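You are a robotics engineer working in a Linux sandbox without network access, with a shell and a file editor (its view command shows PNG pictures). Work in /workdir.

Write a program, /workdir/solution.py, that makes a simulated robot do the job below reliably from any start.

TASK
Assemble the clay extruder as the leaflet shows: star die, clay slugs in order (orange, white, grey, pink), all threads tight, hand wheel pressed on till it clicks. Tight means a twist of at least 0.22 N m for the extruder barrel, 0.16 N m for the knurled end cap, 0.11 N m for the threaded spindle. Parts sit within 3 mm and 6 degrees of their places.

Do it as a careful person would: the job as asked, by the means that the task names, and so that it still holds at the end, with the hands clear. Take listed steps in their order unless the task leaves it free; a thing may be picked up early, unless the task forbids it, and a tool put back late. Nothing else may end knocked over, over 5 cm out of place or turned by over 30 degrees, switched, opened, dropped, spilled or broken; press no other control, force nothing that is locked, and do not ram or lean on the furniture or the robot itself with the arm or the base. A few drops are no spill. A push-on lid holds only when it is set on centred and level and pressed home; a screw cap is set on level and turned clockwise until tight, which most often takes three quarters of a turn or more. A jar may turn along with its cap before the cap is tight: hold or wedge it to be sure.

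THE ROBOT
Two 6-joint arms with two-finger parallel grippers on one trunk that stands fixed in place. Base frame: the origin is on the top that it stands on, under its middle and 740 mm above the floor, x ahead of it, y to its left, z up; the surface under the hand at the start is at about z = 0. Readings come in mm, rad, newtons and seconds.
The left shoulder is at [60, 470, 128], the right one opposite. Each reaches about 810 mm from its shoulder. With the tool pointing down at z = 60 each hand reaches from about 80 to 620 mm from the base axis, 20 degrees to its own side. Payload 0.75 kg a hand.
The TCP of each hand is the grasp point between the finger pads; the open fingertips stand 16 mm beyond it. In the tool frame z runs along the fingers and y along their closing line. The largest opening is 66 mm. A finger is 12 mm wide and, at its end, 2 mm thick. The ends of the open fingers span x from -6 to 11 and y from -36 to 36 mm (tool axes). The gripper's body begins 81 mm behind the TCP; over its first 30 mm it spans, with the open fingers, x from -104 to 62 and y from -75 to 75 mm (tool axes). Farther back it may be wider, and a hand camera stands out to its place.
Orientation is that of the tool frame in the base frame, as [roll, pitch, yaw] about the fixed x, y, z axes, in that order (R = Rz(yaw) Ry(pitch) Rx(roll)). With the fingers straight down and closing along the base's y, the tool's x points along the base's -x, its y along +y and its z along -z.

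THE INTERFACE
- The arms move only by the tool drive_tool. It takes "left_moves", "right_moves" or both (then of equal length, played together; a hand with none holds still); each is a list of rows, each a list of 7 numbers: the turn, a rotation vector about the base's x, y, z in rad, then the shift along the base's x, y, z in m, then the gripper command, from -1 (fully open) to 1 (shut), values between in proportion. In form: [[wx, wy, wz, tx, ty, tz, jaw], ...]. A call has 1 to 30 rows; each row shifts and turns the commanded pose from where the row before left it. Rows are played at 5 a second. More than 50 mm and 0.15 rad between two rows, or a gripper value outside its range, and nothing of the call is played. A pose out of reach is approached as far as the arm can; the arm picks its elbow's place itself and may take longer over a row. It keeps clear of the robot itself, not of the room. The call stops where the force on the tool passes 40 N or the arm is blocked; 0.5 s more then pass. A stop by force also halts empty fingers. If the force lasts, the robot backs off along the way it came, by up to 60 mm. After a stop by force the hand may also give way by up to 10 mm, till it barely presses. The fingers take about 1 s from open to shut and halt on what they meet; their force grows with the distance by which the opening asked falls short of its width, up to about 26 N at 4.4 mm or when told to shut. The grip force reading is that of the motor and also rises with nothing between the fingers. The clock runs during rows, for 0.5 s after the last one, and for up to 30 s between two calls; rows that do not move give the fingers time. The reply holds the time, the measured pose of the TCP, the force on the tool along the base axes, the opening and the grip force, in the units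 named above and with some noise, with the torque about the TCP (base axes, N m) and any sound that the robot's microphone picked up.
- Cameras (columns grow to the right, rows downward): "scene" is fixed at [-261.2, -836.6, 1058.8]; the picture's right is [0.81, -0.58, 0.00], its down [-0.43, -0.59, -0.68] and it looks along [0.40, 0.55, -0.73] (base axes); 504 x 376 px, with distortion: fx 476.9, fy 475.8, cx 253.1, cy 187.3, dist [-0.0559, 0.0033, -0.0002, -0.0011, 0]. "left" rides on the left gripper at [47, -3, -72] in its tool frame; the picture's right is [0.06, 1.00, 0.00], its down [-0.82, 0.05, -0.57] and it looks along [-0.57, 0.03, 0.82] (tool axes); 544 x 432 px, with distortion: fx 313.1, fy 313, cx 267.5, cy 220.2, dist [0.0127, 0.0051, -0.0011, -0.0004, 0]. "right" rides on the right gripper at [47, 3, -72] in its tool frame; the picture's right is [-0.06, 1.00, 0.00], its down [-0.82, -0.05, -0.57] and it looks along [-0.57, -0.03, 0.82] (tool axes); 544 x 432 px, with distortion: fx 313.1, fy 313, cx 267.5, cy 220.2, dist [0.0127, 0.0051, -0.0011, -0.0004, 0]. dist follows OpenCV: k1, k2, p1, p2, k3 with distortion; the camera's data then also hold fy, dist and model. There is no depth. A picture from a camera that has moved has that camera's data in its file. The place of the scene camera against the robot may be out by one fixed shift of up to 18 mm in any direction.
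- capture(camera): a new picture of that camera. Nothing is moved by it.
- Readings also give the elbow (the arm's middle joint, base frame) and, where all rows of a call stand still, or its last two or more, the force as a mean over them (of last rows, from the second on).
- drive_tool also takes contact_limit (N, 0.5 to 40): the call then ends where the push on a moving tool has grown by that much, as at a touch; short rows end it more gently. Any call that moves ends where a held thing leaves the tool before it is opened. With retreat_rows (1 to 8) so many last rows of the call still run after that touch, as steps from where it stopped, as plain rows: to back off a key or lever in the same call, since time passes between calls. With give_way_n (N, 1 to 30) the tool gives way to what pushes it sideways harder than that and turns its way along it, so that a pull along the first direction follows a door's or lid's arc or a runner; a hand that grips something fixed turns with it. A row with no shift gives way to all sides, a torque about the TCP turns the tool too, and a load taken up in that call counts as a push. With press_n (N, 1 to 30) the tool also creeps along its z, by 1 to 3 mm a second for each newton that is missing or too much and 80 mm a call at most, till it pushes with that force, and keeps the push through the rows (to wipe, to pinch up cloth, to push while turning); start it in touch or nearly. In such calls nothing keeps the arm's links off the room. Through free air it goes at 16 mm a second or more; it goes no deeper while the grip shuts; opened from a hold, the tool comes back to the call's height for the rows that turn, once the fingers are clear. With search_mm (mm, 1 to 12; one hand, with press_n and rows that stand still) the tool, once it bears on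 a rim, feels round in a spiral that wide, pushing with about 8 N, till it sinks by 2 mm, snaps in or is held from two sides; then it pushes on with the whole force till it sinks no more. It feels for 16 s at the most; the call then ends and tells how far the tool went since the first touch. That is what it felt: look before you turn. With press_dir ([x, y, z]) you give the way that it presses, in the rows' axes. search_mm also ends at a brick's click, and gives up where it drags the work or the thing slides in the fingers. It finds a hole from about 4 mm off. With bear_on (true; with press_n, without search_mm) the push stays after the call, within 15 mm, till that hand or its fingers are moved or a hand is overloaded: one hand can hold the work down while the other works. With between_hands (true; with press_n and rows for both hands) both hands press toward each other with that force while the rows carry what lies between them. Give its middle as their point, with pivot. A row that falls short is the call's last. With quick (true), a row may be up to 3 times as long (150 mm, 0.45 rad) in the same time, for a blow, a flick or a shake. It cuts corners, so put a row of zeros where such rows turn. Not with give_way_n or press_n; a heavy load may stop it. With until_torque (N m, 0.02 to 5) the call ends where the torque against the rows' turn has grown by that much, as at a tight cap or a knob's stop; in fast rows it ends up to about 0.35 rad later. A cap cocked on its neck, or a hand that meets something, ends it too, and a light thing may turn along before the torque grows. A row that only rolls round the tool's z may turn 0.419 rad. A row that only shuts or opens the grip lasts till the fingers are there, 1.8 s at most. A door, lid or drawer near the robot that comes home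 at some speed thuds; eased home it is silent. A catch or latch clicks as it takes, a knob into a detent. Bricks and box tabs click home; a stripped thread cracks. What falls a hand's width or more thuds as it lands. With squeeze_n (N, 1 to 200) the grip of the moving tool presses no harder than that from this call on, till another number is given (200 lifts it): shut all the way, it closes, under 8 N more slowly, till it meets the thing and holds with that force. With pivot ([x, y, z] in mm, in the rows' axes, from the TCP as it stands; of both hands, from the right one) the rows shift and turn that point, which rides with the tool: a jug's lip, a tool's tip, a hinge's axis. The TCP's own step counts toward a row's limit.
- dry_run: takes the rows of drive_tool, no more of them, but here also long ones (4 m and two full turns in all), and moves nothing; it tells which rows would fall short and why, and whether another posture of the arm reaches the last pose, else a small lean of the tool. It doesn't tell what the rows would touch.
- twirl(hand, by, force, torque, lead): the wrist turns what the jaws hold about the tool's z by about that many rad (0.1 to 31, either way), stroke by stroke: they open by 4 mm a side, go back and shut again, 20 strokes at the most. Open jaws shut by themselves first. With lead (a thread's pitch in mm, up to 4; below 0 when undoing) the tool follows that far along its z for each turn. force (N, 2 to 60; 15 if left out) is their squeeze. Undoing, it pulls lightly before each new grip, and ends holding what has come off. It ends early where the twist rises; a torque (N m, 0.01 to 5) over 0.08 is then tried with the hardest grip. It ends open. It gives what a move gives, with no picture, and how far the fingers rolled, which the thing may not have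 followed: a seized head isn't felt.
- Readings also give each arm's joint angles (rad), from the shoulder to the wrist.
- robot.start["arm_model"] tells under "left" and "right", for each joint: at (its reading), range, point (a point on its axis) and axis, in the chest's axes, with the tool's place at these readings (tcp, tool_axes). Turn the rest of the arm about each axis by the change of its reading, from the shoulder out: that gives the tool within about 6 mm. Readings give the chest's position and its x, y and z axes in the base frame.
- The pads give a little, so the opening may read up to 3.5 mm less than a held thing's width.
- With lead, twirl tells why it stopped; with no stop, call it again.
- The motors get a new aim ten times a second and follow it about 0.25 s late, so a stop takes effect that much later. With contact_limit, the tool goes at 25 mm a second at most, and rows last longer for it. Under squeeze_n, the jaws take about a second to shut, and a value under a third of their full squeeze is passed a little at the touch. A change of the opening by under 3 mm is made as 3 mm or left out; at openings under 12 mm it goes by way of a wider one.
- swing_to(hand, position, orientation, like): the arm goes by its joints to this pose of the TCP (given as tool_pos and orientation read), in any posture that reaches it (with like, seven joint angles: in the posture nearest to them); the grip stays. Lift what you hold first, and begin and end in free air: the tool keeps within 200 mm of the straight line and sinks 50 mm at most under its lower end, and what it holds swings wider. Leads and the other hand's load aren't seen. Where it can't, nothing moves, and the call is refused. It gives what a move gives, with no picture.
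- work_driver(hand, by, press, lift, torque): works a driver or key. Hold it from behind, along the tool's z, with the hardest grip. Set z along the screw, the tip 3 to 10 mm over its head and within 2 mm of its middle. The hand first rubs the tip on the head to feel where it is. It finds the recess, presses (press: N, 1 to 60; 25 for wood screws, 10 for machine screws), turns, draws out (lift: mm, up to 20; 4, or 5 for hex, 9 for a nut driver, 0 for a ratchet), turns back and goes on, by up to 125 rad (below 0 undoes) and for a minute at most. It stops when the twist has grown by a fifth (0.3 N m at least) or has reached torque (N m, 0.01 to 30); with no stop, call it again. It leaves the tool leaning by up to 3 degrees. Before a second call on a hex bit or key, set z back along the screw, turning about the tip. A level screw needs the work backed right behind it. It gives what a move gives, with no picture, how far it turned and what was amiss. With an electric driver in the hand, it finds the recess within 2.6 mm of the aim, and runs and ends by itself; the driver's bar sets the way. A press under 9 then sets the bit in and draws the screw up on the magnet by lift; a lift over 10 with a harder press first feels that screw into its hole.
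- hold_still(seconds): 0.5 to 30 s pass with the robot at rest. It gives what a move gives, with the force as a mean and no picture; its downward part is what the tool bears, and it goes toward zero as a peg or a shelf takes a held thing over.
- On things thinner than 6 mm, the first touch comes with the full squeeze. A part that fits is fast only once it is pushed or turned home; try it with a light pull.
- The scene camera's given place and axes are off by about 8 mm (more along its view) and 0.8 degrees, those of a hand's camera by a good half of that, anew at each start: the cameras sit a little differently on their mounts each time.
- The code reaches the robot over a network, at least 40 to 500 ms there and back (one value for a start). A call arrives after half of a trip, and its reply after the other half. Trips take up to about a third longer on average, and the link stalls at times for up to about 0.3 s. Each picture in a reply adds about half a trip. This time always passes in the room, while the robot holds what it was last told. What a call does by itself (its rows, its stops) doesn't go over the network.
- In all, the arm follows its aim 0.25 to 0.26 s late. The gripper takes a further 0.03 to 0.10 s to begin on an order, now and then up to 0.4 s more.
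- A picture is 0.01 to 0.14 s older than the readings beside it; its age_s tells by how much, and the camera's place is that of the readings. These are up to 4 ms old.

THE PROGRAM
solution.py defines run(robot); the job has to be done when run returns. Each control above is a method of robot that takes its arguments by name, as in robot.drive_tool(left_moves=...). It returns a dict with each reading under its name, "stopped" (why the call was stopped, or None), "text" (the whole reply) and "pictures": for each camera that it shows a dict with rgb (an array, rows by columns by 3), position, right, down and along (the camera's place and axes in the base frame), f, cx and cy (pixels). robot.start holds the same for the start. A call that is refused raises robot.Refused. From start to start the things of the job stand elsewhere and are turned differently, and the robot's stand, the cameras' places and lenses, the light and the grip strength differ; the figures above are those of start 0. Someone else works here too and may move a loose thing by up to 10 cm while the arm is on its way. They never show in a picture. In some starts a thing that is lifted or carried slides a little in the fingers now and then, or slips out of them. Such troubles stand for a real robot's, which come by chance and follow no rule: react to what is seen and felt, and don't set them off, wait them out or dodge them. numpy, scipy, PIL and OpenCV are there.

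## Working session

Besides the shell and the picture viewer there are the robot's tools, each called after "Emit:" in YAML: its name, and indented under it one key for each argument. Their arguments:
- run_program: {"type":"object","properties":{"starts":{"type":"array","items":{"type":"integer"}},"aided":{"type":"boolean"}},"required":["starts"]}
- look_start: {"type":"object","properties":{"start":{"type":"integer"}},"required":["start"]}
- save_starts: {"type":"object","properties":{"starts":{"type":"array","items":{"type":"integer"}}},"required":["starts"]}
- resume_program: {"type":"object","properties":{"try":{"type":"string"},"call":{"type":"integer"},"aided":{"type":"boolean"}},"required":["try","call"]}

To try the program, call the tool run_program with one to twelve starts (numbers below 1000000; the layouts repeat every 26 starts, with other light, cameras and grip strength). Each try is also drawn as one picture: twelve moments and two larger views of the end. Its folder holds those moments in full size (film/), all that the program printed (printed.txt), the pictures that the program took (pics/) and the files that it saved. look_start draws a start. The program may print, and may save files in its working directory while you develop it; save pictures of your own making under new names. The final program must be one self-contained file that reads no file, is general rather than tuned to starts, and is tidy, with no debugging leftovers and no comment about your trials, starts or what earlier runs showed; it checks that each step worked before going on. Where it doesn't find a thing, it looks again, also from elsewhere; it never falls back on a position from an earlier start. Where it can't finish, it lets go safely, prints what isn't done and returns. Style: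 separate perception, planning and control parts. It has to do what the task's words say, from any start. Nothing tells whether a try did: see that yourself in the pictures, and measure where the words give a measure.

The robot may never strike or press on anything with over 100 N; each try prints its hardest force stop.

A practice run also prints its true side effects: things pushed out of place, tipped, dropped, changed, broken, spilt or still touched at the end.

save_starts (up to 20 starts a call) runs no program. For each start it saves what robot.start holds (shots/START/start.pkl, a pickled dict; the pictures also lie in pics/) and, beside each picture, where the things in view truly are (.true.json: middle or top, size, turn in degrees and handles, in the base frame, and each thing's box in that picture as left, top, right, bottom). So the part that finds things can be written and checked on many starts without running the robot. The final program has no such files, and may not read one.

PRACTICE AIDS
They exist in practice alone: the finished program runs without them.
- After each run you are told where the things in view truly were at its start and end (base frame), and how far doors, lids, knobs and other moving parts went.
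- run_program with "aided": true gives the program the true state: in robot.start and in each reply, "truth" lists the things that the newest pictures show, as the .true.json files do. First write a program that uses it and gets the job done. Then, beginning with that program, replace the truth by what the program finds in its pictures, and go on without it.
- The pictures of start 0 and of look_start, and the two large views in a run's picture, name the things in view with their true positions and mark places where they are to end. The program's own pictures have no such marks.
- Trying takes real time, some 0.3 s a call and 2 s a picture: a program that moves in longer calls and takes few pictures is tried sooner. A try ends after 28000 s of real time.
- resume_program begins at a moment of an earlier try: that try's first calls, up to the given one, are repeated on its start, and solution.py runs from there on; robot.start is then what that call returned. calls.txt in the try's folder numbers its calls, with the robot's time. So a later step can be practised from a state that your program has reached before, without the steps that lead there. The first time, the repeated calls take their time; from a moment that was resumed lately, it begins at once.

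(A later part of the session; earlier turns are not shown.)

```bash
cd /workdir/runs/036_start0; grep -v settle log.txt | cut -c1-230
```

```text
FOUND shift [ 4.54 -1.1  -0.  ] stand q0.45 ; block q0.81 ; holder q0.75 ; cap q0.79 ; star die q0.70 ; square die q0.78 ; piston q0.71 ; wheel q0.83 ; barrel MISSING; spindle q0.36 ; orange slug q0.31 ; white slug q0.49 ; grey sl
FOUND shift [ 4.54 -1.1  -0.  ] barrel MISSING
FOUND shift [ 4.51 -1.16 -0.  ] barrel q0.65 
CHECKPOINT s01 call 102 t 145.3 cpu 22 20:21:43
DONE find the parts
CHECKPOINT s02 call 102 t 145.3 cpu 22 20:21:43
DONE bring the stand within reach
relay holder tool [245.9 123.3  46.2] tilt 0.0 yaw 120.0 held [ 1.5  0.  37. ] tilt 0.0 yaw 180.0 66.0
hover holder left [246.6 121.9 100.6] tilt 0.3 yaw 120.2 seen [245.3 124.7   9.2] tilt 0.0 yaw -60.0 moved [ 0.12  0.04 -0.04] q 0.71 T[240, 126, 27] y-90 t0 [9, 44]
  gripped 43.2 17.9 held [ 0.8  0.3 37.6] tilt 0.2 yaw 179.8 T[240, 126, 27] y-90 t0 [9, 44]
    fits 0.65 0.65 [ 0.8  0.2 37.7] tilt 0.6 yaw -179.9
  in hand [ 0.8  0.2 37.7] tilt 0.6 yaw -179.9 [-0.01 -0.01 -1.  ] 0.65 opening 43.2 at [244.3 127.6  48.9] tilt 1.2 yaw -60.0 T[239, 128, 67] y-90 t1 [49, 85]
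  shine 910.5603713989258 20.998390197753906 0
  hex yaw 0.0 T[239, 128, 67] y-90 t1 [49, 85]
set down holder standing [210.  20.   9.] tilt 0.0 yaw -75.1 [210.2  19.5  46.7] tilt 0.6 yaw 105.0
    fits 0.70 0.70 [ 0.9  0.1 37.7] tilt 0.7 yaw -179.7
  in hand [ 0.9  0.1 37.7] tilt 0.7 yaw -179.7 [-0.01 -0.01 -1.  ] 0.70 opening 43.2 at [209.6  19.1  40.4] tilt 0.2 yaw -75.1 T[205, 20, 59] y-105 t1 [41, 76]
hover holder right [212.4  16.4  94.8] tilt 0.9 yaw -111.0 seen [210.3  17.4   9.4] tilt 0.0 yaw 68.9 moved [-0.43 -2.37  0.42] q 0.77 T[206, 19, 27] y-106 t0 [9, 44]
  gripped 43.0 17.0 held [ 0.5  0.4 36.4] tilt 0.2 yaw 179.9 T[207, 18, 27] y-105 t0 [9, 44]
    fits 0.67 0.68 [ 0.2  0.  34.8] tilt 0.3 yaw -179.9
  in hand [ 0.2 -0.  34.9] tilt 0.2 yaw -179.8 [-0. -0. -1.] 0.67 opening 43.0 at [212.4  15.3  47.6] tilt 1.2 yaw 68.4 T[207, 17, 65] y-105 t1 [47, 83]
  shine 1984.9503784179688 0.0 36
  hex yaw 44.5 T[207, 17, 65] y-105 t1 [47, 83]
    fits 0.67 0.67 [ 0.2 -0.1 34.8] tilt 0.0 yaw 144.3
  in hand [ 0.2 -0.1 34.8] tilt 0.0 yaw 144.3 [-0.  0. -1.] 0.67 opening 43.0 at [ 262.4 -129.6   85.4] tilt 0.8 yaw 109.4 T[258, -128, 103] y-100 t1 [85, 121]
  aim stand [ 304.1 -149.3    9.4] tilt 0.0 yaw 80.8 moved [-0.41 -0.21  0.82] 0.46 T[300, -148, 31] y-98 t0 [9, 53]
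    fits 0.62 0.62 [-0.  -0.3 34.9] tilt 0.4 yaw 144.3
  in hand [-0.  -0.3 34.9] tilt 0.4 yaw 144.3 [ 0.    0.01 -1.  ] 0.62 opening 43.0 at [ 302.8 -150.4   66.8] tilt 0.2 yaw 109.5 T[298, -149, 85] y-100 t1 [67, 103]
  lowered tool [ 304.6 -149.3   91.2] tilt 0.5 yaw -106.1 F [0.3, -0.2, 0.0] M [-0.06, 0.0, -0.03] op 43.0
  holder -1.0371171601903484 tool [ 304.7 -148.8   71.3] tilt 0.4 yaw -106.2 F [-0.2, 0.12, 4.11] M [0.01, -0.09, 0.01] op 43.0
  gauge holder [0.12 0.05 0.28] was 0.0 0.71 T[300, -148, 55] y-100 t0 [37, 72]
CHECKPOINT s03 call 139 t 235.5 cpu 23 20:22:37
DONE seat the die holder
relay star die tool [144.  133.6  22.6] tilt 16.8 yaw 179.5 held [ 1.5  0.  18.5] tilt 0.0 yaw 180.0 58
hover star die left [130.  132.9  75.2] tilt 16.4 yaw 180.0 seen [147.3 133.2   4.6] tilt 15.8 yaw -0.5 moved [-0.66 -0.43  0.16] q 0.61 T[141, 134, 9] y88 t18 [0, 19]
  gripped 33.1 14.9 held [ 1.2  0.3 18.7] tilt 0.1 yaw 179.7 T[141, 135, 9] y89 t18 [0, 19]
    fits 0.83 0.83 [ 1.   0.  17.7] tilt 2.2 yaw 179.8
  in hand [ 1.   0.  17.7] tilt 2.1 yaw 179.8 [ 0.04  0.01 -1.  ] 0.83 opening 33.1 at [147.7 137.   47. ] tilt 17.9 yaw -0.3 T[141, 137, 52] y89 t18 [42, 61]
set down star die standing [210.   -0.    9.1] tilt 0.0 yaw -74.8 [210.3  -1.6  26.8] tilt 2.1 yaw 105.0
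    fits 0.74 0.74 [ 1.1 -0.1 17.7] tilt 2.3 yaw 179.8
  in hand [ 1.1 -0.1 17.7] tilt 2.3 yaw 179.8 [ 0.04  0.01 -1.  ] 0.74 opening 33.1 at [209.3  -0.2  39.2] tilt 0.9 yaw -75.1 T[205, 0, 44] y14 t1 [39, 49]
hover star die right [210.5   0.5  77.7] tilt 0.9 yaw -111.2 seen [209.9   1.1   9.2] tilt 0.0 yaw 69.2 moved [-0.08 -0.26  0.07] q 0.68 T[205, 2, 14] y14 t0 [9, 18]
  gripped 33.4 15.3 held [ 1.   0.8 18.2] tilt 0.1 yaw 179.9 T[206, 1, 14] y15 t0 [9, 18]
    fits 0.70 0.71 [ 0.4  0.  16.4] tilt 0.5 yaw -179.7
  in hand [ 0.2  0.  16.8] tilt 0.9 yaw -179.7 [ 0.02 -0.   -1.  ] 0.70 opening 33.4 at [210.7  -0.2  48.3] tilt 0.1 yaw 68.6 T[206, 1, 53] y15 t0 [48, 57]
    fits 0.76 0.76 [ 0.4  0.1 16.4] tilt 0.5 yaw -179.7
  in hand [ 0.4  0.  16.5] tilt 0.7 yaw -179.7 [ 0.01 -0.   -1.  ] 0.76 opening 33.4 at [ 275.4 -112.3  107.3] tilt 0.6 yaw 45.1 T[271, -111, 112] y-9 t0 [107, 116]
  aim holder [ 305.  -149.6   37.1] tilt 0.0 yaw 80.8 moved [ 0.85 -0.28 -0.39] 0.77 T[300, -148, 55] y-100 t0 [37, 72]
    fits 0.76 0.76 [ 0.6 -0.1 16.2] tilt 0.4 yaw -179.7
  in hand [ 0.5 -0.1 16.3] tilt 0.5 yaw -179.7 [ 0.01  0.   -1.  ] 0.76 opening 33.4 at [ 304.6 -149.8   80.9] tilt 0.5 yaw 44.9 T[301, -148, 85] y-9 t0 [81, 90]
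  lowered tool [ 306.2 -149.    88.4] tilt 0.2 yaw -134.5 F [-0.9, 0.7, 9.5] M [-0.21, 0.01, -0.05] op 33.4
  TRUTH MOVED star die [302.0, -148.0, 76.0] 0 -> [301.0, -148.0, 59.0] 0 calls 174 175
  dropped star die T[301, -148, 59] y-5 t0 [54, 63]
CHECKPOINT s04 call 178 t 314.9 cpu 24 20:23:34
DONE put the star die in
relay barrel tool [334.   77.6  32. ] tilt 35.0 yaw 162.2 held [-46.1   0.   39.4] tilt 55.0 yaw 180.0 58
hover barrel left [304.5  87.6  74.6] tilt 34.3 yaw 162.1 seen [394.1  59.2  27.7] tilt 87.8 yaw 162.0 moved [2.55 0.02 1.57] q 0.46 T[342, 75, 26] y73 t90 [7, 45]
  gripped 33.1 25.7 held [-46.   -0.1  40.4] tilt 54.9 yaw 179.7 T[342, 76, 26] y73 t90 [6, 46]
    fits 0.43 0.37 [-44.4   0.7  41.7] tilt 53.7 yaw -179.9
  in hand [-42.3   0.4  39.9] tilt 53.5 yaw 179.3 [ 0.8  -0.01 -0.59] 0.43 opening 33.0 at [392.2  62.9  64.7] tilt 89.7 yaw -143.2 T[342, 78, 65] y70 t90 [45, 85]
set down barrel standing [210.   0.   9.] tilt 0.0 yaw 15.6 [216.7   1.8  66.7] tilt 53.5 yaw -165.4
    fits 0.42 0.42 [-42.4   0.5  39.8] tilt 53.5 yaw 179.2
  in hand [-42.4   0.5  39.8] tilt 53.5 yaw 179.2 [ 0.8  -0.01 -0.59] 0.42 opening 33.0 at [213.7  -1.8  44.3] tilt 0.9 yaw 16.3 T[208, -1, 92] y26 t1 [44, 139]
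hover barrel right [209.4   2.1 142.7] tilt 0.7 yaw -104.3 seen [208.    1.1   9.3] tilt 0.0 yaw 75.6 moved [-1.27 -0.42  0.31] q 0.34 T[204, 2, 57] y25 t0 [9, 104]
  gripped 32.9 25.9 held [ 0.8 -0.  86.7] tilt 0.2 yaw 179.9 T[204, 2, 57] y25 t0 [9, 104]
    fits 0.39 0.36 [-0.6 -0.2 86.1] tilt 0.6 yaw -179.9
  in hand [-0.7 -0.1 87.1] tilt 0.4 yaw 179.6 [ 0.01 -0.   -1.  ] 0.39 opening 32.9 at [208.9   0.4  47. ] tilt 0.8 yaw 75.6 T[204, 2, 96] y25 t1 [48, 144]
    fits 0.45 0.45 [-1. -0. 87.] tilt 0.6 yaw 179.1
  in hand [-0.9 -0.  87.1] tilt 0.6 yaw 179.1 [ 0.01 -0.   -1.  ] 0.45 opening 32.9 at [ 269.2 -120.8  104.7] tilt 1.1 yaw 60.6 T[264, -120, 154] y10 t1 [106, 202]
  aim holder [ 304.4 -149.5   37.5] tilt 0.0 yaw 80.8 moved [-0.58  0.07  0.01] 0.77 T[300, -148, 55] y-99 t0 [37, 72]
    fits 0.45 0.45 [-1.   0.2 86.9] tilt 0.7 yaw 178.9
  in hand [-1.   0.2 87. ] tilt 0.7 yaw 178.9 [ 0.01 -0.   -1.  ] 0.45 opening 32.9 at [ 303.1 -148.2   84.7] tilt 0.4 yaw 60.5 T[299, -147, 134] y9 t0 [86, 182]
  lowered tool [ 304.3 -149.2  160.6] tilt 1.0 yaw -121.3 F [-0.1, 0.8, 0.1] M [0.0, -0.01, 0.04] op 32.9
  rests 3.977424169602095 tool [ 304.5 -149.2  154.4] tilt 0.8 yaw -121.3 F [0.24, 0.98, 4.46] M [0.08, -0.08, 0.07] op 32.7
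  gauge barrel [0.83 0.43 6.49] was 6.5 0.54 T[300, -148, 116] y10 t0 [69, 164]
  stroke 4.988315340107495 False tool [ 303.9 -149.6  152.5] tilt 0.5 yaw 89.9 F [-0.3, 0.8, -0.6] M [0.12, 0.07, 0.06] op 33.4
  gauge barrel [0.76 0.46 4.87] was 4.9 0.56 T[300, -148, 115] y83 t0 [67, 162]
  stroke 5.002663787493253 False tool [ 304.6 -148.9  152.3] tilt 0.5 yaw 89.5 F [-1.3, -0.9, 0.2] M [0.02, 0.01, 0.05] op 33.1
  gauge barrel [0.99 0.26 3.62] was 3.3 0.54 T[300, -148, 113] y159 t0 [66, 161]
  stroke 4.985562254753432 False tool [ 302.9 -151.1  149.3] tilt 1.0 yaw 89.6 F [-0.8, 0.7, 0.0] M [-0.03, 0.03, 0.09] op 33.6
  gauge barrel [0.9  0.29 1.95] was 2.0 0.56 T[301, -148, 112] y-129 t0 [64, 159]
  stroke 4.253526307170334 True tool [ 301.3 -145.9  150.4] tilt 0.5 yaw 132.0 F [-0.7, 1.6, 4.6] M [-0.09, -0.07, -0.21] op 32.2
  gauge barrel [0.84 0.3  0.57] was 0.6 0.59 T[300, -148, 110] y1 t0 [63, 158]
  twists [-0.05 -0.03  0.01  0.07  0.15  0.21  0.22  0.28  0.21  0.28  0.2   0.31  0.2   0.29  0.22  0.29  0.31  0.25  0.33  0.24  0.33] friction 0.06 T[300, -148, 110] y-7 t0 [63, 158]
CHECKPOINT s05 call 277 t 508.5 cpu 25 20:26:36
DONE screw the barrel tight
relay orange slug tool [ 149.2 -113.    24.4] tilt 10.0 yaw 179.6 held [ 1.5  0.  20.5] tilt 0.0 yaw 180.0 51
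hover orange slug right [ 138.1 -112.    81.9] tilt 9.9 yaw 179.9 seen [ 154.4 -111.9    4.2] tilt 35.8 yaw -0.4 moved [3.15 1.07 0.26] q 0.51 T[144, -110, 13] y-38 t27 [-3, 28]
relay orange slug tool [ 151.8 -112.    21.2] tilt 3.8 yaw 179.6 held [-1.5  0.  17.2] tilt 32.0 yaw 180.0 51
hover orange slug right [ 147.3 -112.1   76.8] tilt 4.1 yaw 179.5 seen [ 153.8 -111.6    2.7] tilt 34.6 yaw -0.5 moved [-0.62  0.37 -1.47] q 0.57 T[144, -110, 13] y-38 t27 [-3, 28]
  gripped 26.6 4.7 held [-1.4 -0.1 16.3] tilt 32.3 yaw 179.6 T[144, -111, 13] y-36 t28 [-3, 28]
    fits 0.24 0.57 [0.5 0.2 8.5] tilt 36.1 yaw 179.7
  in hand [0.5 0.2 8.5] tilt 36.1 yaw 179.7 [ 0.59  0.01 -0.81] 0.57 opening 26.6 at [ 151.9 -114.5   52.4] tilt 38.4 yaw 0.0 T[143, -113, 55] y-36 t28 [40, 71]
set down orange slug lying [195.7 -34.4  22.6] tilt 90.0 yaw 134.2 [191.1 -39.2  28. ] tilt 53.9 yaw -134.5
    fits 0.59 0.76 [3.3 0.3 5.2] tilt 35.7 yaw 179.6
  in hand [3.3 0.3 5.2] tilt 35.7 yaw 179.6 [ 0.58  0.01 -0.81] 0.76 opening 26.6 at [192.  -34.5  55.5] tilt 89.4 yaw 85.1 T[187, -34, 54] y-31 t80 [35, 74]
relay orange slug tool [198.3 -32.4  31.5] tilt 35.0 yaw -136.4 held [10.   0.  17.9] tilt 55.0 yaw 180.0 51
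hover orange slug left [219.4  -6.   71.6] tilt 34.5 yaw -136.6 seen [185.5 -37.9  22.7] tilt 89.4 yaw -10.6 moved [0.32 7.43 0.09] q 0.59 T[186, -32, 22] y-108 t90 [9, 36]
relay orange slug tool [197.7 -25.2  27.8] tilt 44.4 yaw -134.8 held [ 9.  0. 16.] tilt 45.0 yaw 180.0 51
hover orange slug left [224.9  -0.5  69.7] tilt 44.7 yaw -134.8 seen [185.5 -38.1  22.8] tilt 89.1 yaw -0.5 moved [-0.05 -0.23  0.16] q 0.54 T[186, -32, 22] y-108 t90 [9, 36]
  gripped 26.4 5.5 held [ 9.6 -0.4 15.5] tilt 45.0 yaw -179.8 T[187, -32, 22] y136 t90 [9, 36]
    fits 0.75 0.75 [ 9.3 -0.1 15.2] tilt 45.9 yaw -179.8
  in hand [ 9.2 -0.1 15.3] tilt 45.8 yaw -179.8 [-0.72  0.   -0.7 ] 0.75 opening 26.4 at [185.2 -37.7  61.8] tilt 89.8 yaw -13.0 T[186, -31, 61] y-65 t90 [48, 75]
set down orange slug standing [190.  -0.  11.] tilt 0.0 yaw 179.9 [194.5  -0.1  28.3] tilt 45.8 yaw -0.1
    fits 0.79 0.78 [ 8.9 -0.1 15.5] tilt 44.9 yaw -179.8
  in hand [ 8.9 -0.1 15.5] tilt 45.0 yaw -179.8 [-0.71  0.   -0.71] 0.79 opening 26.4 at [192.2  -2.5  50.5] tilt 0.1 yaw 179.3 T[186, -2, 59] y0 t179 [50, 67]
hover orange slug right [191.    2.2  83.6] tilt 0.6 yaw -108.2 seen [188.8   1.5  11.1] tilt 0.0 yaw 71.9 moved [-0.76 -0.08  0.13] q 0.47 T[185, 3, 17] y1 t180 [9, 25]
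  gripped 26.4 4.8 held [ 0.9 -0.1 20.8] tilt 0.2 yaw -179.9 T[185, 2, 17] y1 t180 [9, 25]
    fits 0.45 0.67 [ 2.9  0.1 16.5] tilt 1.8 yaw -180.0
  in hand [ 2.9  0.1 16.5] tilt 1.8 yaw -180.0 [-0.03  0.   -1.  ] 0.67 opening 26.4 at [188.5  -1.7  54. ] tilt 2.7 yaw 71.5 T[185, 2, 58] y1 t179 [50, 66]
set down orange slug standing [190.  -40.   10.3] tilt 0.0 yaw 75.0 [190.7 -37.8  26.9] tilt 1.8 yaw -105.0
    fits 0.60 0.60 [ 2.8  0.1 16.5] tilt 1.5 yaw -180.0
  in hand [ 2.9  0.1 16.5] tilt 1.6 yaw -180.0 [-0.03  0.   -1.  ] 0.60 opening 26.4 at [188.7 -37.4  43. ] tilt 0.9 yaw 75.5 T[185, -34, 47] y5 t177 [38, 56]
hover orange slug right [192.2 -39.   87. ] tilt 0.2 yaw -105.1 seen [190.1 -39.   10.4] tilt 0.0 yaw 75.0 moved [-0.57  2.18  0.11] q 0.46 T[187, -37, 17] y6 t180 [9, 25]
  gripped 26.4 4.5 held [ 1.3 -0.7 19.7] tilt 0.3 yaw 180.0 T[186, -37, 17] y6 t180 [9, 25]
    fits 0.29 0.62 [ 2.9  0.  15. ] tilt 1.5 yaw 179.6
  in hand [ 2.9  0.  15. ] tilt 1.5 yaw 179.6 [-0.03 -0.   -1.  ] 0.62 opening 26.4 at [189.2 -42.9  55.6] tilt 2.2 yaw 75.0 T[186, -39, 60] y6 t180 [52, 68]
set down orange slug as held [189.9 -40.2  11.6] tilt 1.5 yaw 75.4 [190.7 -37.4  26.6] tilt 0.0 yaw -105.0
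    fits 0.64 0.64 [ 2.9  0.1 15. ] tilt 1.5 yaw 179.6
  in hand [ 2.9  0.1 15. ] tilt 1.5 yaw 179.6 [-0.03 -0.   -1.  ] 0.64 opening 26.4 at [191.2 -37.9  46.3] tilt 0.8 yaw 75.4 T[187, -34, 50] y7 t179 [42, 59]
hover orange slug right [188.7 -35.8  88.4] tilt 1.5 yaw -104.4 seen [189.2 -38.3  11.7] tilt 1.5 yaw 75.4 moved [-0.48  1.56  0.12] q 0.48 T[186, -36, 17] y7 t180 [9, 25]
  gripped 26.4 5.1 held [ 2.  -0.3 21.2] tilt 0.4 yaw 179.7 T[184, -37, 17] y8 t180 [9, 25]
    fits 0.57 0.65 [ 2.8  0.1 17.6] tilt 0.6 yaw 179.6
  in hand [ 2.3 -0.3 18.6] tilt 0.7 yaw 179.7 [-0.01  0.01 -1.  ] 0.57 opening 26.4 at [188.2 -41.   54. ] tilt 2.8 yaw 75.7 T[184, -37, 58] y8 t179 [50, 67]
    fits 0.64 0.64 [ 2.8 -0.1 17.5] tilt 0.9 yaw 179.6
  in hand [ 2.7 -0.  17.8] tilt 0.7 yaw 179.6 [-0.01  0.   -1.  ] 0.64 opening 26.4 at [ 267.3 -121.4  190.8] tilt 0.5 yaw 60.0 T[265, -117, 195] y-8 t177 [186, 203]
  aim barrel [ 304.4 -149.5   63.4] tilt 0.0 yaw 80.8 moved [-0.02 -0.06 -0.02] 0.72 T[300, -148, 110] y-7 t0 [63, 158]
    fits 0.58 0.59 [ 3.4  0.  17. ] tilt 1.9 yaw 179.6
  in hand [ 3.2 -0.  17.3] tilt 1.4 yaw 179.6 [-0.02  0.01 -1.  ] 0.58 opening 26.4 at [ 304.6 -149.5  169.1] tilt 0.7 yaw 60.0 T[302, -145, 173] y-8 t178 [164, 181]
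  lowered tool [ 306.  -147.1  174.8] tilt 1.8 yaw -120.5 F [-3.1, -2.4, 14.4] M [-0.1, 0.06, 0.04] op 26.6
  TRUTH MOVED orange slug [309.0, -150.0, 162.0] 167 -> [300.0, -148.0, 71.0] 180 calls 360 361
  dropped orange slug T[300, -148, 71] y7 t180 [63, 79]
CHECKPOINT s06 call 363 t 678.8 cpu 29 20:29:22
DONE put the orange slug in
relay white slug tool [ 201.3 -400.4   28. ] tilt 9.1 yaw -145.4 held [11.3  0.  11.8] tilt 78.0 yaw 180.0 51
hover white slug right [ 209.1 -393.5   85.4] tilt 8.3 yaw -145.4 seen [ 193.3 -406.5   18.2] tilt 87.3 yaw 32.2 moved [2.75 1.32 0.05] q 0.18 T[195, -402, 17] y18 t0 [9, 25]
FOUND shift [ 4.2  -1.38  0.  ] white slug q0.44 
hover white slug right [ 200.6 -401.8   85.7] tilt 0.4 yaw -156.3 seen [ 197.2 -404.5    9.1] tilt 0.0 yaw 24.0 moved [-1.85 -1.6   0.04] q 0.33 T[195, -402, 17] y18 t0 [9, 25]
  gripped 26.4 5.1 held [ 1.2  0.5 21.3] tilt 0.0 yaw -180.0 T[195, -403, 17] y18 t0 [9, 25]
    fits 0.40 0.59 [ 0.5  0.5 16.5] tilt 1.1 yaw -179.9
  in hand [ 0.5  0.5 16.5] tilt 1.1 yaw -179.9 [-0.   -0.02 -1.  ] 0.59 opening 26.4 at [ 195.3 -405.    58.3] tilt 1.3 yaw 23.3 T[195, -403, 63] y18 t1 [55, 71]
set down white slug standing [190.  -40.   10.5] tilt 0.0 yaw 74.9 [190.3 -39.6  27.1] tilt 1.1 yaw -105.0
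    fits 0.44 0.45 [ 0.4  0.5 16.9] tilt 1.5 yaw -179.9
  in hand [ 0.5  0.5 16.7] tilt 1.4 yaw -179.9 [-0.01 -0.02 -1.  ] 0.44 opening 26.4 at [189.3 -40.5  37.9] tilt 0.9 yaw 75.6 T[186, -37, 42] y71 t1 [34, 50]
< truncated lines 146-309 >
....2 yaw 75.1 T[185, -38, 52] y124 t6 [41, 63]
hover piston right [193.8 -36.1  88.1] tilt 0.1 yaw -105.2 seen [190.7 -38.3   8.9] tilt 0.0 yaw 75.0 moved [ 0.32  0.59 -0.1 ] q 0.62 T[186, -37, 18] y124 t0 [9, 27]
  gripped 26.8 15.3 held [ 1.8  0.3 22.3] tilt 0.2 yaw -180.0 T[187, -38, 18] y124 t0 [9, 27]
    fits 0.59 0.72 [ 0.6 -0.2 19.8] tilt 6.7 yaw -179.9
  in hand [ 0.6 -0.2 19.8] tilt 6.7 yaw -179.9 [ 0.12  0.02 -0.99] 0.72 opening 26.8 at [192.3 -40.8  50.1] tilt 5.8 yaw 75.1 T[187, -40, 59] y124 t1 [50, 69]
set down piston standing [190. -40.   9.] tilt 0.0 yaw 74.8 [190.8 -37.2  28.6] tilt 6.7 yaw -104.9
    fits 0.70 0.71 [ 0.4 -0.7 20. ] tilt 7.2 yaw -179.8
  in hand [ 0.5 -0.6 20. ] tilt 7.2 yaw -179.8 [ 0.12  0.04 -0.99] 0.70 opening 26.8 at [189.7 -38.8  43.5] tilt 1.6 yaw 74.7 T[185, -37, 53] y123 t6 [42, 63]
hover piston right [190.2 -37.1  89.2] tilt 0.2 yaw -105.3 seen [188.6 -40.4   8.9] tilt 0.0 yaw 74.8 moved [-0.68 -0.42 -0.13] q 0.61 T[183, -39, 18] y122 t0 [9, 27]
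  gripped 26.8 15.4 held [ 1.7  0.2 22.2] tilt 0.4 yaw 179.9 T[185, -40, 18] y122 t0 [9, 27]
    fits 0.57 0.69 [ 1.4  0.  18.2] tilt 14.9 yaw -179.9
  in hand [ 1.4  0.  18.2] tilt 14.9 yaw -179.9 [ 0.26  0.02 -0.97] 0.69 opening 26.8 at [189.2 -43.3  51.8] tilt 13.7 yaw 74.4 T[185, -41, 57] y122 t1 [48, 67]
set down piston standing [190.  -40.    9.6] tilt 0.0 yaw 74.8 [191.8 -34.3  26.8] tilt 14.9 yaw -104.9
    fits 0.76 0.77 [ 1.4 -0.2 18.6] tilt 14.4 yaw 180.0
  in hand [ 1.4 -0.2 18.5] tilt 14.5 yaw 180.0 [ 0.25  0.03 -0.97] 0.76 opening 26.8 at [189.4 -39.8  43.1] tilt 0.7 yaw 75.2 T[185, -37, 48] y123 t14 [35, 62]
hover piston right [190.8 -37.1  88.5] tilt 0.2 yaw -105.2 seen [189.6 -38.1   9.4] tilt 0.0 yaw 74.8 moved [ 0.87  1.46 -0.15] q 0.62 T[185, -37, 18] y121 t0 [9, 27]
  gripped 26.8 15.0 held [ 0.9  0.2 23. ] tilt 0.0 yaw 179.8 T[187, -37, 18] y120 t0 [9, 27]
    fits 0.61 0.68 [-1.1 -0.2 20.9] tilt 7.1 yaw 179.9
  in hand [-1.3 -0.2 22.7] tilt 1.2 yaw 180.0 [-0.02  0.   -1.  ] 0.61 opening 26.8 at [191.1 -38.6  47.6] tilt 2.4 yaw 74.5 T[186, -38, 59] y120 t1 [49, 68]
    fits 0.66 0.67 [-0.8 -0.2 22.3] tilt 1.9 yaw 179.9
  in hand [-1.  -0.2 22.4] tilt 1.7 yaw 179.9 [-0.03  0.01 -1.  ] 0.66 opening 26.8 at [ 265.7 -119.8  190.2] tilt 0.4 yaw 59.9 T[261, -119, 201] y105 t2 [191, 211]
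  aim barrel [ 304.8 -149.6   63.1] tilt 0.0 yaw 81.5 moved [ 2.06 -2.5  -0.03] 0.74 T[301, -148, 110] y-4 t0 [63, 158]
    fits 0.62 0.72 [-0.5  0.1 20.5] tilt 5.8 yaw 179.7
  in hand [-0.5  0.1 20.5] tilt 5.8 yaw 179.7 [ 0.1  -0.   -0.99] 0.72 opening 26.8 at [ 304.8 -148.1  171.1] tilt 7.5 yaw 60.5 T[301, -147, 180] y106 t2 [170, 190]
  lowered tool [ 305.8 -147.9  175.9] tilt 5.8 yaw -120.3 F [-0.1, 0.8, 0.9] M [0.01, 0.0, 0.02] op 26.8
  TRUTH MOVED piston [301.0, -147.0, 164.0] 5 -> [301.0, -148.0, 136.0] 0 calls 762 763
  dropped piston T[301, -148, 136] y104 t0 [127, 145]
CHECKPOINT s10 call 766 t 1382.7 cpu 45 20:41:29
DONE put the piston in
hover cap right [ 441.3 -117.5   87.5] tilt 0.3 yaw -132.1 seen [ 440.8 -116.6    9.2] tilt 0.0 yaw 48.0 moved [-0.25 -0.01 -0.07] q 0.51 T[437, -115, 21] y-55 t0 [9, 32]
  gripped 43.2 17.8 held [ 2.3 -0.5 23.2] tilt 0.3 yaw -179.8 T[436, -114, 21] y-56 t0 [9, 32]
    fits 0.51 0.55 [ 0.9 -0.4 19.7] tilt 2.1 yaw -179.7
  in hand [ 0.4 -0.1 20.4] tilt 2.3 yaw -179.9 [ 0.04  0.   -1.  ] 0.51 opening 43.2 at [ 440.3 -116.3   47.4] tilt 1.0 yaw 48.2 T[436, -115, 59] y-56 t1 [47, 71]
    fits 0.55 0.56 [ 1.  -0.1 19.7] tilt 1.9 yaw -179.8
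  in hand [ 0.6  0.  20. ] tilt 2.4 yaw -179.8 [ 0.03 -0.03 -1.  ] 0.55 opening 43.2 at [ 268.9 -120.2  193.6] tilt 1.9 yaw 59.6 T[265, -119, 204] y-44 t1 [192, 216]
  aim barrel [ 304.9 -149.4   62.9] tilt 0.0 yaw 81.5 moved [ 0.14  0.21 -0.28] 0.75 T[301, -148, 110] y-4 t0 [63, 158]
TROUBLE screw the cap tight the cap has slid in the fingers 
    fits 0.56 0.55 [ 0.6  0.1 20.1] tilt 2.5 yaw -179.7
  in hand [ 0.9 -0.  19.7] tilt 2.1 yaw -179.7 [ 0.02 -0.03 -1.  ] 0.56 opening 43.2 at [ 268.8 -120.5  193.8] tilt 1.9 yaw 59.6 T[265, -119, 204] y-44 t1 [192, 216]
set down cap standing [ 290. -300.    9.] tilt 0.0 yaw 29.7 [ 290.8 -298.8   28.7] tilt 2.1 yaw -150.0
    fits 0.59 0.59 [ 1.2  0.2 19.4] tilt 2.1 yaw -179.8
  in hand [ 1.1  0.2 19.5] tilt 2.2 yaw -179.8 [ 0.01 -0.04 -1.  ] 0.59 opening 43.2 at [ 288.6 -301.6   40.7] tilt 0.2 yaw 29.7 T[286, -299, 52] y-74 t2 [39, 64]
FOUND shift [ 3.14 -2.22  0.  ] stand q0.45 ; block q0.83 ; cap q0.78 ; square die q0.72 ; wheel q0.86 ; spindle q0.36 
hover cap right [ 292.1 -299.1   86.2] tilt 0.1 yaw -144.2 seen [ 290.5 -297.9    9.1] tilt 0.0 yaw 36.0 moved [-0.09  0.61  0.17] q 0.66 T[287, -297, 21] y-74 t0 [9, 32]
  gripped 43.9 18.3 held [ 1.   0.4 22.9] tilt 0.0 yaw 180.0 T[287, -297, 21] y-74 t0 [9, 32]
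    fits 0.63 0.63 [ 1.3 -0.3 22.2] tilt 2.3 yaw -179.8
  in hand [ 1.3 -0.3 22.2] tilt 2.2 yaw -179.8 [ 0.02  0.03 -1.  ] 0.63 opening 43.8 at [ 289.3 -299.9   52.2] tilt 2.0 yaw 35.8 T[286, -298, 63] y-74 t0 [52, 75]
    fits 0.57 0.56 [ 1.5 -0.4 22. ] tilt 2.1 yaw -179.8
  in hand [ 1.5 -0.4 22.1] tilt 2.1 yaw -179.8 [ 0.02  0.03 -1.  ] 0.57 opening 43.8 at [ 274.9 -115.2  182.2] tilt 0.3 yaw 45.0 T[272, -113, 193] y-65 t2 [180, 205]
  aim barrel [ 304.6 -149.4   63.2] tilt 0.0 yaw 81.6 moved [0.45 0.87 0.12] 0.63 T[301, -148, 110] y-4 t0 [63, 158]
    fits 0.62 0.62 [ 1.5 -0.4 22.1] tilt 2.3 yaw -179.8
  in hand [ 1.5 -0.4 22.2] tilt 2.3 yaw -179.8 [ 0.02  0.03 -1.  ] 0.62 opening 43.8 at [ 305.9 -147.6  169.3] tilt 0.5 yaw 45.3 T[302, -145, 180] y-65 t2 [167, 192]
  lowered tool [ 305.9 -147.   184.8] tilt 2.1 yaw -134.6 F [-0.4, 0.1, 0.7] M [-0.07, 0.07, -0.01] op 43.8
  rests 7.046721682153446 tool [ 307.  -148.   177.2] tilt 2.1 yaw -134.8 F [-0.07, -0.41, 4.81] M [0.0, -0.12, 0.0] op 43.5
  gauge cap [0.27 0.42 6.98] was 6.0 0.57 T[300, -147, 165] y-63 t0 [154, 177]
  stroke 4.965531022641101 False tool [ 304.1 -149.1  175.3] tilt 0.4 yaw 89.8 F [0.8, 1.3, 0.7] M [0.04, 0.0, 0.05] op 43.2
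  gauge cap [0.65 0.34 5.69] was 5.4 0.58 T[301, -148, 164] y14 t0 [152, 175]
  stroke 4.990009093463028 False tool [ 304.1 -149.   174.1] tilt 0.9 yaw 89.6 F [0.0, 1.9, 3.0] M [-0.02, 0.12, 0.03] op 44.5
  gauge cap [0.83 0.47 3.82] was 4.1 0.60 T[301, -148, 162] y88 t0 [151, 174]
  stroke 4.976526593022882 False tool [ 303.6 -150.1  172.7] tilt 0.7 yaw 90.0 F [-1.1, -0.2, 0.2] M [0.11, 0.09, 0.1] op 43.2
  gauge cap [ 0.81 -0.04  2.39] was 2.2 0.60 T[301, -148, 161] y164 t0 [149, 172]
  stroke 3.844340743485498 True tool [ 303.  -148.6  170.5] tilt 1.1 yaw 154.5 F [-0.9, 1.4, 1.7] M [-0.16, 0.06, -0.21] op 43.6
  gauge cap [0.62 0.36 1.24] was 1.2 0.60 T[301, -148, 160] y-46 t0 [148, 171]
  twists [-0.02 -0.03 -0.01  0.02  0.05  0.03  0.15  0.14  0.19  0.14  0.23  0.17  0.23  0.21  0.18  0.18  0.2   0.19  0.24  0.19  0.19  0.2   0.24  0.22] friction 0.05 T[301, -148, 159] y-59 t0 [148, 171]
CHECKPOINT s11 call 903 t 1623.2 cpu 50 20:46:03
DONE screw the cap tight
relay spindle tool [ 366.1 -408.6   29.8] tilt 28.6 yaw 173.2 held [-69.9   0.   56. ] tilt 55.0 yaw 180.0 52
hover spindle right [ 340.5 -405.3   84.2] tilt 28.4 yaw 173.2 seen [ 454.4 -417.5   14.8] tilt 84.6 yaw -3.8 moved [0.75 1.51 0.78] q 0.38 T[397, -413, 20] y-68 t84 [-3, 42]
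  gripped 26.8 26.2 held [-69.5   0.5  56.3] tilt 54.6 yaw -180.0 T[398, -413, 20] y-69 t84 [-1, 42]
    fits 0.56 0.56 [-69.7  -3.6  56.2] tilt 54.6 yaw -179.8
  in hand [-69.6  -3.6  56.3] tilt 54.6 yaw -179.7 [ 0.81  0.04 -0.58] 0.56 opening 26.8 at [ 452.7 -423.1   59.1] tilt 84.2 yaw -4.3 T[396, -415, 64] y-66 t84 [42, 87]
set down spindle standing [ 392.7 -306.8   13.5] tilt 0.0 yaw -31.4 [ 397.4 -309.8  102.9] tilt 54.6 yaw 152.1
    fits 0.69 0.70 [-68.7  -3.6  56.6] tilt 54.0 yaw -179.8
  in hand [-68.8  -3.6  56.7] tilt 54.0 yaw -179.7 [ 0.81  0.04 -0.59] 0.69 opening 26.8 at [ 421.2 -268.4   73.9] tilt 0.6 yaw -31.9 T[418, -266, 127] y-43 t1 [73, 182]
  aim block [ 392.6 -306.9    8.6] tilt 0.0 yaw 89.9 moved [-0.18 -0.13  0.09] 0.82 T[389, -305, 32] y-90 t0 [9, 54]
    fits 0.70 0.71 [-68.8  -3.7  56.4] tilt 54.1 yaw -179.7
  in hand [-68.8  -3.7  56.5] tilt 54.1 yaw -179.7 [ 0.81  0.04 -0.59] 0.70 opening 26.8 at [ 392.7 -306.6   64.3] tilt 0.4 yaw -31.4 T[389, -305, 118] y-42 t0 [64, 172]
  lowered tool [ 396.3 -310.1  144.7] tilt 53.9 yaw 152.4 F [0.7, -0.3, -0.8] M [-0.01, 0.03, 0.02] op 26.8
  pressed [ 392.4 -307.9   14.3] tilt 0.3 yaw -31.3 tool [ 396.9 -311.1  103.2] tilt 54.2 yaw 152.6 F [0.93, 0.11, 3.89] M [-0.02, -0.05, -0.01] op 26.8
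hover spindle right [ 396.3 -306.4  165.8] tilt 0.6 yaw -151.4 seen [ 392.2 -307.9   13.5] tilt 0.0 yaw 28.6 moved [-0.32 -1.    0.01] q 0.50 T[389, -306, 68] y-42 t0 [14, 122]
  gripped 27.0 25.8 held [ 2.  -0.2 95.6] tilt 0.4 yaw -179.5 T[388, -306, 68] y-42 t0 [14, 122]
    fits 0.58 0.58 [ 1.5 -0.4 95.2] tilt 0.1 yaw -179.7
  in hand [ 1.5 -0.4 95.2] tilt 0.1 yaw -179.7 [-0.  0. -1.] 0.58 opening 27.0 at [ 389.5 -309.1   84. ] tilt 0.9 yaw 28.2 T[387, -307, 138] y-42 t1 [84, 193]
    fits 0.59 0.59 [ 1.1 -0.4 94.7] tilt 0.4 yaw -179.7
  in hand [ 1.1 -0.4 94.8] tilt 0.4 yaw -179.7 [ 0.01  0.   -1.  ] 0.59 opening 27.0 at [ 277.6 -113.   197.9] tilt 0.6 yaw 45.4 T[273, -111, 252] y-25 t0 [197, 306]
  aim cap [ 304.9 -149.2  147.8] tilt 0.0 yaw 81.6 moved [ 0.36  0.19 -0.23] 0.63 T[301, -148, 159] y-59 t0 [148, 171]
    fits 0.57 0.57 [ 1.4 -0.4 94.8] tilt 0.3 yaw -179.8
  in hand [ 1.4 -0.4 94.8] tilt 0.3 yaw -179.8 [ 0.  0. -1.] 0.57 opening 27.0 at [ 307.  -147.8  182.1] tilt 0.4 yaw 44.9 T[303, -145, 236] y-25 t0 [182, 290]
  lowered tool [ 305.9 -148.3  268.1] tilt 0.3 yaw -134.7 F [1.8, 3.3, 0.4] M [-0.04, 0.04, -0.04] op 27.0
  rests 20.284516821921386 tool [ 305.2 -149.8  261.1] tilt 0.9 yaw -134.7 F [1.46, 2.65, 4.46] M [-0.14, 0.03, -0.06] op 27.0
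  gauge spindle [-0.26 -0.34 18.46] was 18.1 0.74 T[301, -148, 218] y-161 t0 [164, 272]
  stroke 4.979372386758669 False tool [ 303.9 -151.2  259.5] tilt 0.3 yaw 89.7 F [0.0, 1.1, -0.6] M [-0.08, 0.05, 0.01] op 27.1
  gauge spindle [-0.02  0.07 14.71] was 14.5 0.70 T[301, -148, 214] y-84 t0 [160, 268]
  stroke 4.97303574806814 False tool [ 304.6 -151.3  255.1] tilt 0.5 yaw 89.8 F [-1.6, -0.4, 0.2] M [0.07, -0.07, 0.06] op 27.0
  gauge spindle [-0.35 -0.38 10.66] was 10.7 0.71 T[301, -148, 210] y-8 t0 [156, 264]
  stroke 4.965748073240023 False tool [ 304.1 -151.4  252. ] tilt 0.7 yaw 89.8 F [-0.2, 0.2, 0.5] M [-0.09, 0.09, 0.06] op 27.3
  gauge spindle [-0.37 -0.5   6.73] was 6.7 0.73 T[301, -148, 206] y68 t0 [152, 260]
  stroke 4.962122023675924 False tool [ 303.7 -150.1  249.1] tilt 0.6 yaw 89.7 F [0.3, 0.7, -0.5] M [0.07, 0.04, 0.09] op 27.1
  gauge spindle [-0.38 -0.35  2.69] was 2.8 0.71 T[301, -148, 203] y146 t0 [149, 257]
  stroke 2.8222110273926577 True tool [ 303.5 -152.5  245.3] tilt 0.6 yaw -146.4 F [1.4, 1.4, 0.7] M [-0.03, -0.01, -0.2] op 27.3
  gauge spindle [-0.38 -0.4   0.56] was 0.4 0.70 T[301, -148, 200] y-10 t0 [146, 254]
  twists [-0.06 -0.05  0.02  0.01 -0.01  0.13  0.13  0.13  0.13  0.15  0.16  0.11  0.14  0.17  0.13  0.15  0.14  0.14  0.11  0.17  0.13  0.16  0.11  0.14] friction 0.06 T[300, -148, 200] y-20 t0 [146, 254]
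CHECKPOINT s12 call 1017 t 1846.9 cpu 52 20:50:06
DONE screw the spindle tight
relay wheel tool [403.2 277.   28.4] tilt 0.0 yaw 156.0 held [ 1.5  0.  19. ] tilt 0.0 yaw 180.0 66.0
hover wheel left [403.2 278.4  82.7] tilt 0.3 yaw 155.9 seen [401.8 277.9   9.6] tilt 0.0 yaw -24.0 moved [0.   0.31 0.26] q 0.84 T[396, 279, 19] y-14 t0 [9, 28]
  gripped 52.9 25.6 held [ 0.8  0.3 18.9] tilt 0.2 yaw -180.0 T[396, 279, 19] y-14 t0 [9, 28]
    fits 0.88 0.88 [ 0.2 -0.1 19.2] tilt 0.9 yaw -179.9
  in hand [ 0.2 -0.1 19.1] tilt 0.6 yaw -179.9 [ 0.01  0.   -1.  ] 0.88 opening 52.9 at [399.3 279.6  48.9] tilt 0.4 yaw -23.9 T[393, 281, 58] y-14 t1 [48, 68]
set down wheel standing [210.  20.   9.] tilt 0.0 yaw -75.1 [210.2  19.6  28.1] tilt 0.6 yaw 105.0
    fits 0.83 0.83 [ 0.2 -0.  19. ] tilt 0.6 yaw -179.8
  in hand [ 0.2 -0.  19. ] tilt 0.6 yaw -179.8 [ 0.01 -0.   -1.  ] 0.83 opening 52.9 at [212.9  21.2  41.3] tilt 0.4 yaw -75.2 T[208, 22, 51] y-65 t0 [42, 61]
hover wheel right [208.7  22.4  79.1] tilt 0.7 yaw -111.5 seen [210.1  21.    9.4] tilt 0.0 yaw 68.9 moved [-0.07  0.09  0.41] q 0.87 T[205, 22, 19] y-66 t0 [9, 28]
  gripped 51.3 26.4 held [ 1.5 -0.2 17.5] tilt 0.2 yaw 179.8 T[206, 22, 19] y-66 t0 [9, 28]
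    fits 0.83 0.83 [ 0.2 -0.1 16.2] tilt 0.2 yaw 179.8
  in hand [ 0.2 -0.1 16.3] tilt 0.5 yaw 179.9 [ 0.01 -0.   -1.  ] 0.83 opening 51.3 at [210.5  19.2  48.2] tilt 0.6 yaw 69.1 T[206, 20, 57] y-66 t1 [47, 67]
    fits 0.83 0.83 [ 0.2 -0.1 16.2] tilt 0.1 yaw 180.0
  in hand [ 0.2 -0.1 16.2] tilt 0.2 yaw 179.9 [ 0. -0. -1.] 0.83 opening 51.3 at [ 271.2 -117.9  285. ] tilt 0.6 yaw 59.7 T[267, -116, 294] y-75 t1 [284, 304]
  aim spindle [ 304.3 -149.8  147. ] tilt 0.0 yaw 81.6 moved [-0.64 -0.62  0.92] 0.61 T[300, -148, 200] y-20 t0 [146, 254]
    fits 0.83 0.83 [ 0.2 -0.1 16.2] tilt 0.2 yaw 179.9
  in hand [ 0.2 -0.1 16.2] tilt 0.2 yaw 179.9 [ 0. -0. -1.] 0.83 opening 51.3 at [ 303.1 -151.   269.1] tilt 0.3 yaw 60.0 T[299, -149, 278] y-75 t0 [269, 288]
  lowered tool [ 304.1 -149.5  273. ] tilt 0.3 yaw -120.2 F [2.8, 2.2, 1.6] M [-0.05, -0.01, 0.03] op 51.3
  press 9 1.5427980997664292 tool [ 303.3 -151.7  259.8] tilt 1.1 yaw -120.5 F [1.56, 2.35, 9.11] M [-0.17, 0.09, 0.03] op 51.3 None
  press 12 1.2578023291029865 tool [ 303.5 -151.6  259.5] tilt 1.4 yaw -120.4 F [0.52, 1.01, 11.82] M [-0.1, 0.07, 0.0] op 51.3 None
  press 15 1.686633356012095 tool [ 303.  -152.5  260. ] tilt 0.3 yaw -120.5 F [0.44, 0.67, 15.27] M [0.05, -0.02, -0.04] op 51.3 None
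  press 18 1.5223820834639525 tool [ 303.8 -151.4  259.8] tilt 0.7 yaw -120.4 F [1.61, 2.54, 19.32] M [-0.03, 0.02, -0.04] op 51.3 None
  #1056 HEARD snap
  press 21 0.5042320022954527 tool [ 303.4 -152.   258.8] tilt 0.3 yaw -120.4 F [0.7, 1.88, 22.63] M [-0.03, 0.19, 0.01] op 51.3 snap
  press 16 0.4635190892642811 tool [ 303.3 -152.1  258.8] tilt 0.2 yaw -120.4 F [0.13, 0.65, 16.78] M [0.09, 0.01, 0.0] op 51.3 None
  press 11 0.4130906812935109 tool [ 303.2 -152.5  258.7] tilt 1.2 yaw -120.4 F [0.08, 0.51, 12.51] M [0.2, -0.09, 0.03] op 51.3 None
  press 6 0.6112056288310157 tool [ 303.  -152.7  258.9] tilt 1.2 yaw -120.5 F [0.31, 0.9, 8.06] M [0.19, -0.09, 0.05] op 51.3 None
  press 1 0.703223082531764 tool [ 303.  -152.8  259. ] tilt 1.2 yaw -120.5 F [0.27, 0.89, 3.38] M [0.25, -0.15, 0.03] op 51.3 None
  gauge wheel [0.48 0.33 0.55] was 0.0 0.87 T[301, -148, 252] y-75 t0 [242, 261]
CHECKPOINT s13 call 1064 t 1941.9 cpu 54 20:51:44
DONE press the hand wheel on
END {'holder': ([301.0, -148.0, 55.0], 0), 'star die': ([301.0, -148.0, 58.0], 0), 'orange slug': ([300.0, -147.0, 71.0], 180), 'white slug': ([301.0, -147.0, 87.0], 0), 'grey slug': ([300.0, -147.0, 103.0], 0), 'pink slug': ([301
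```

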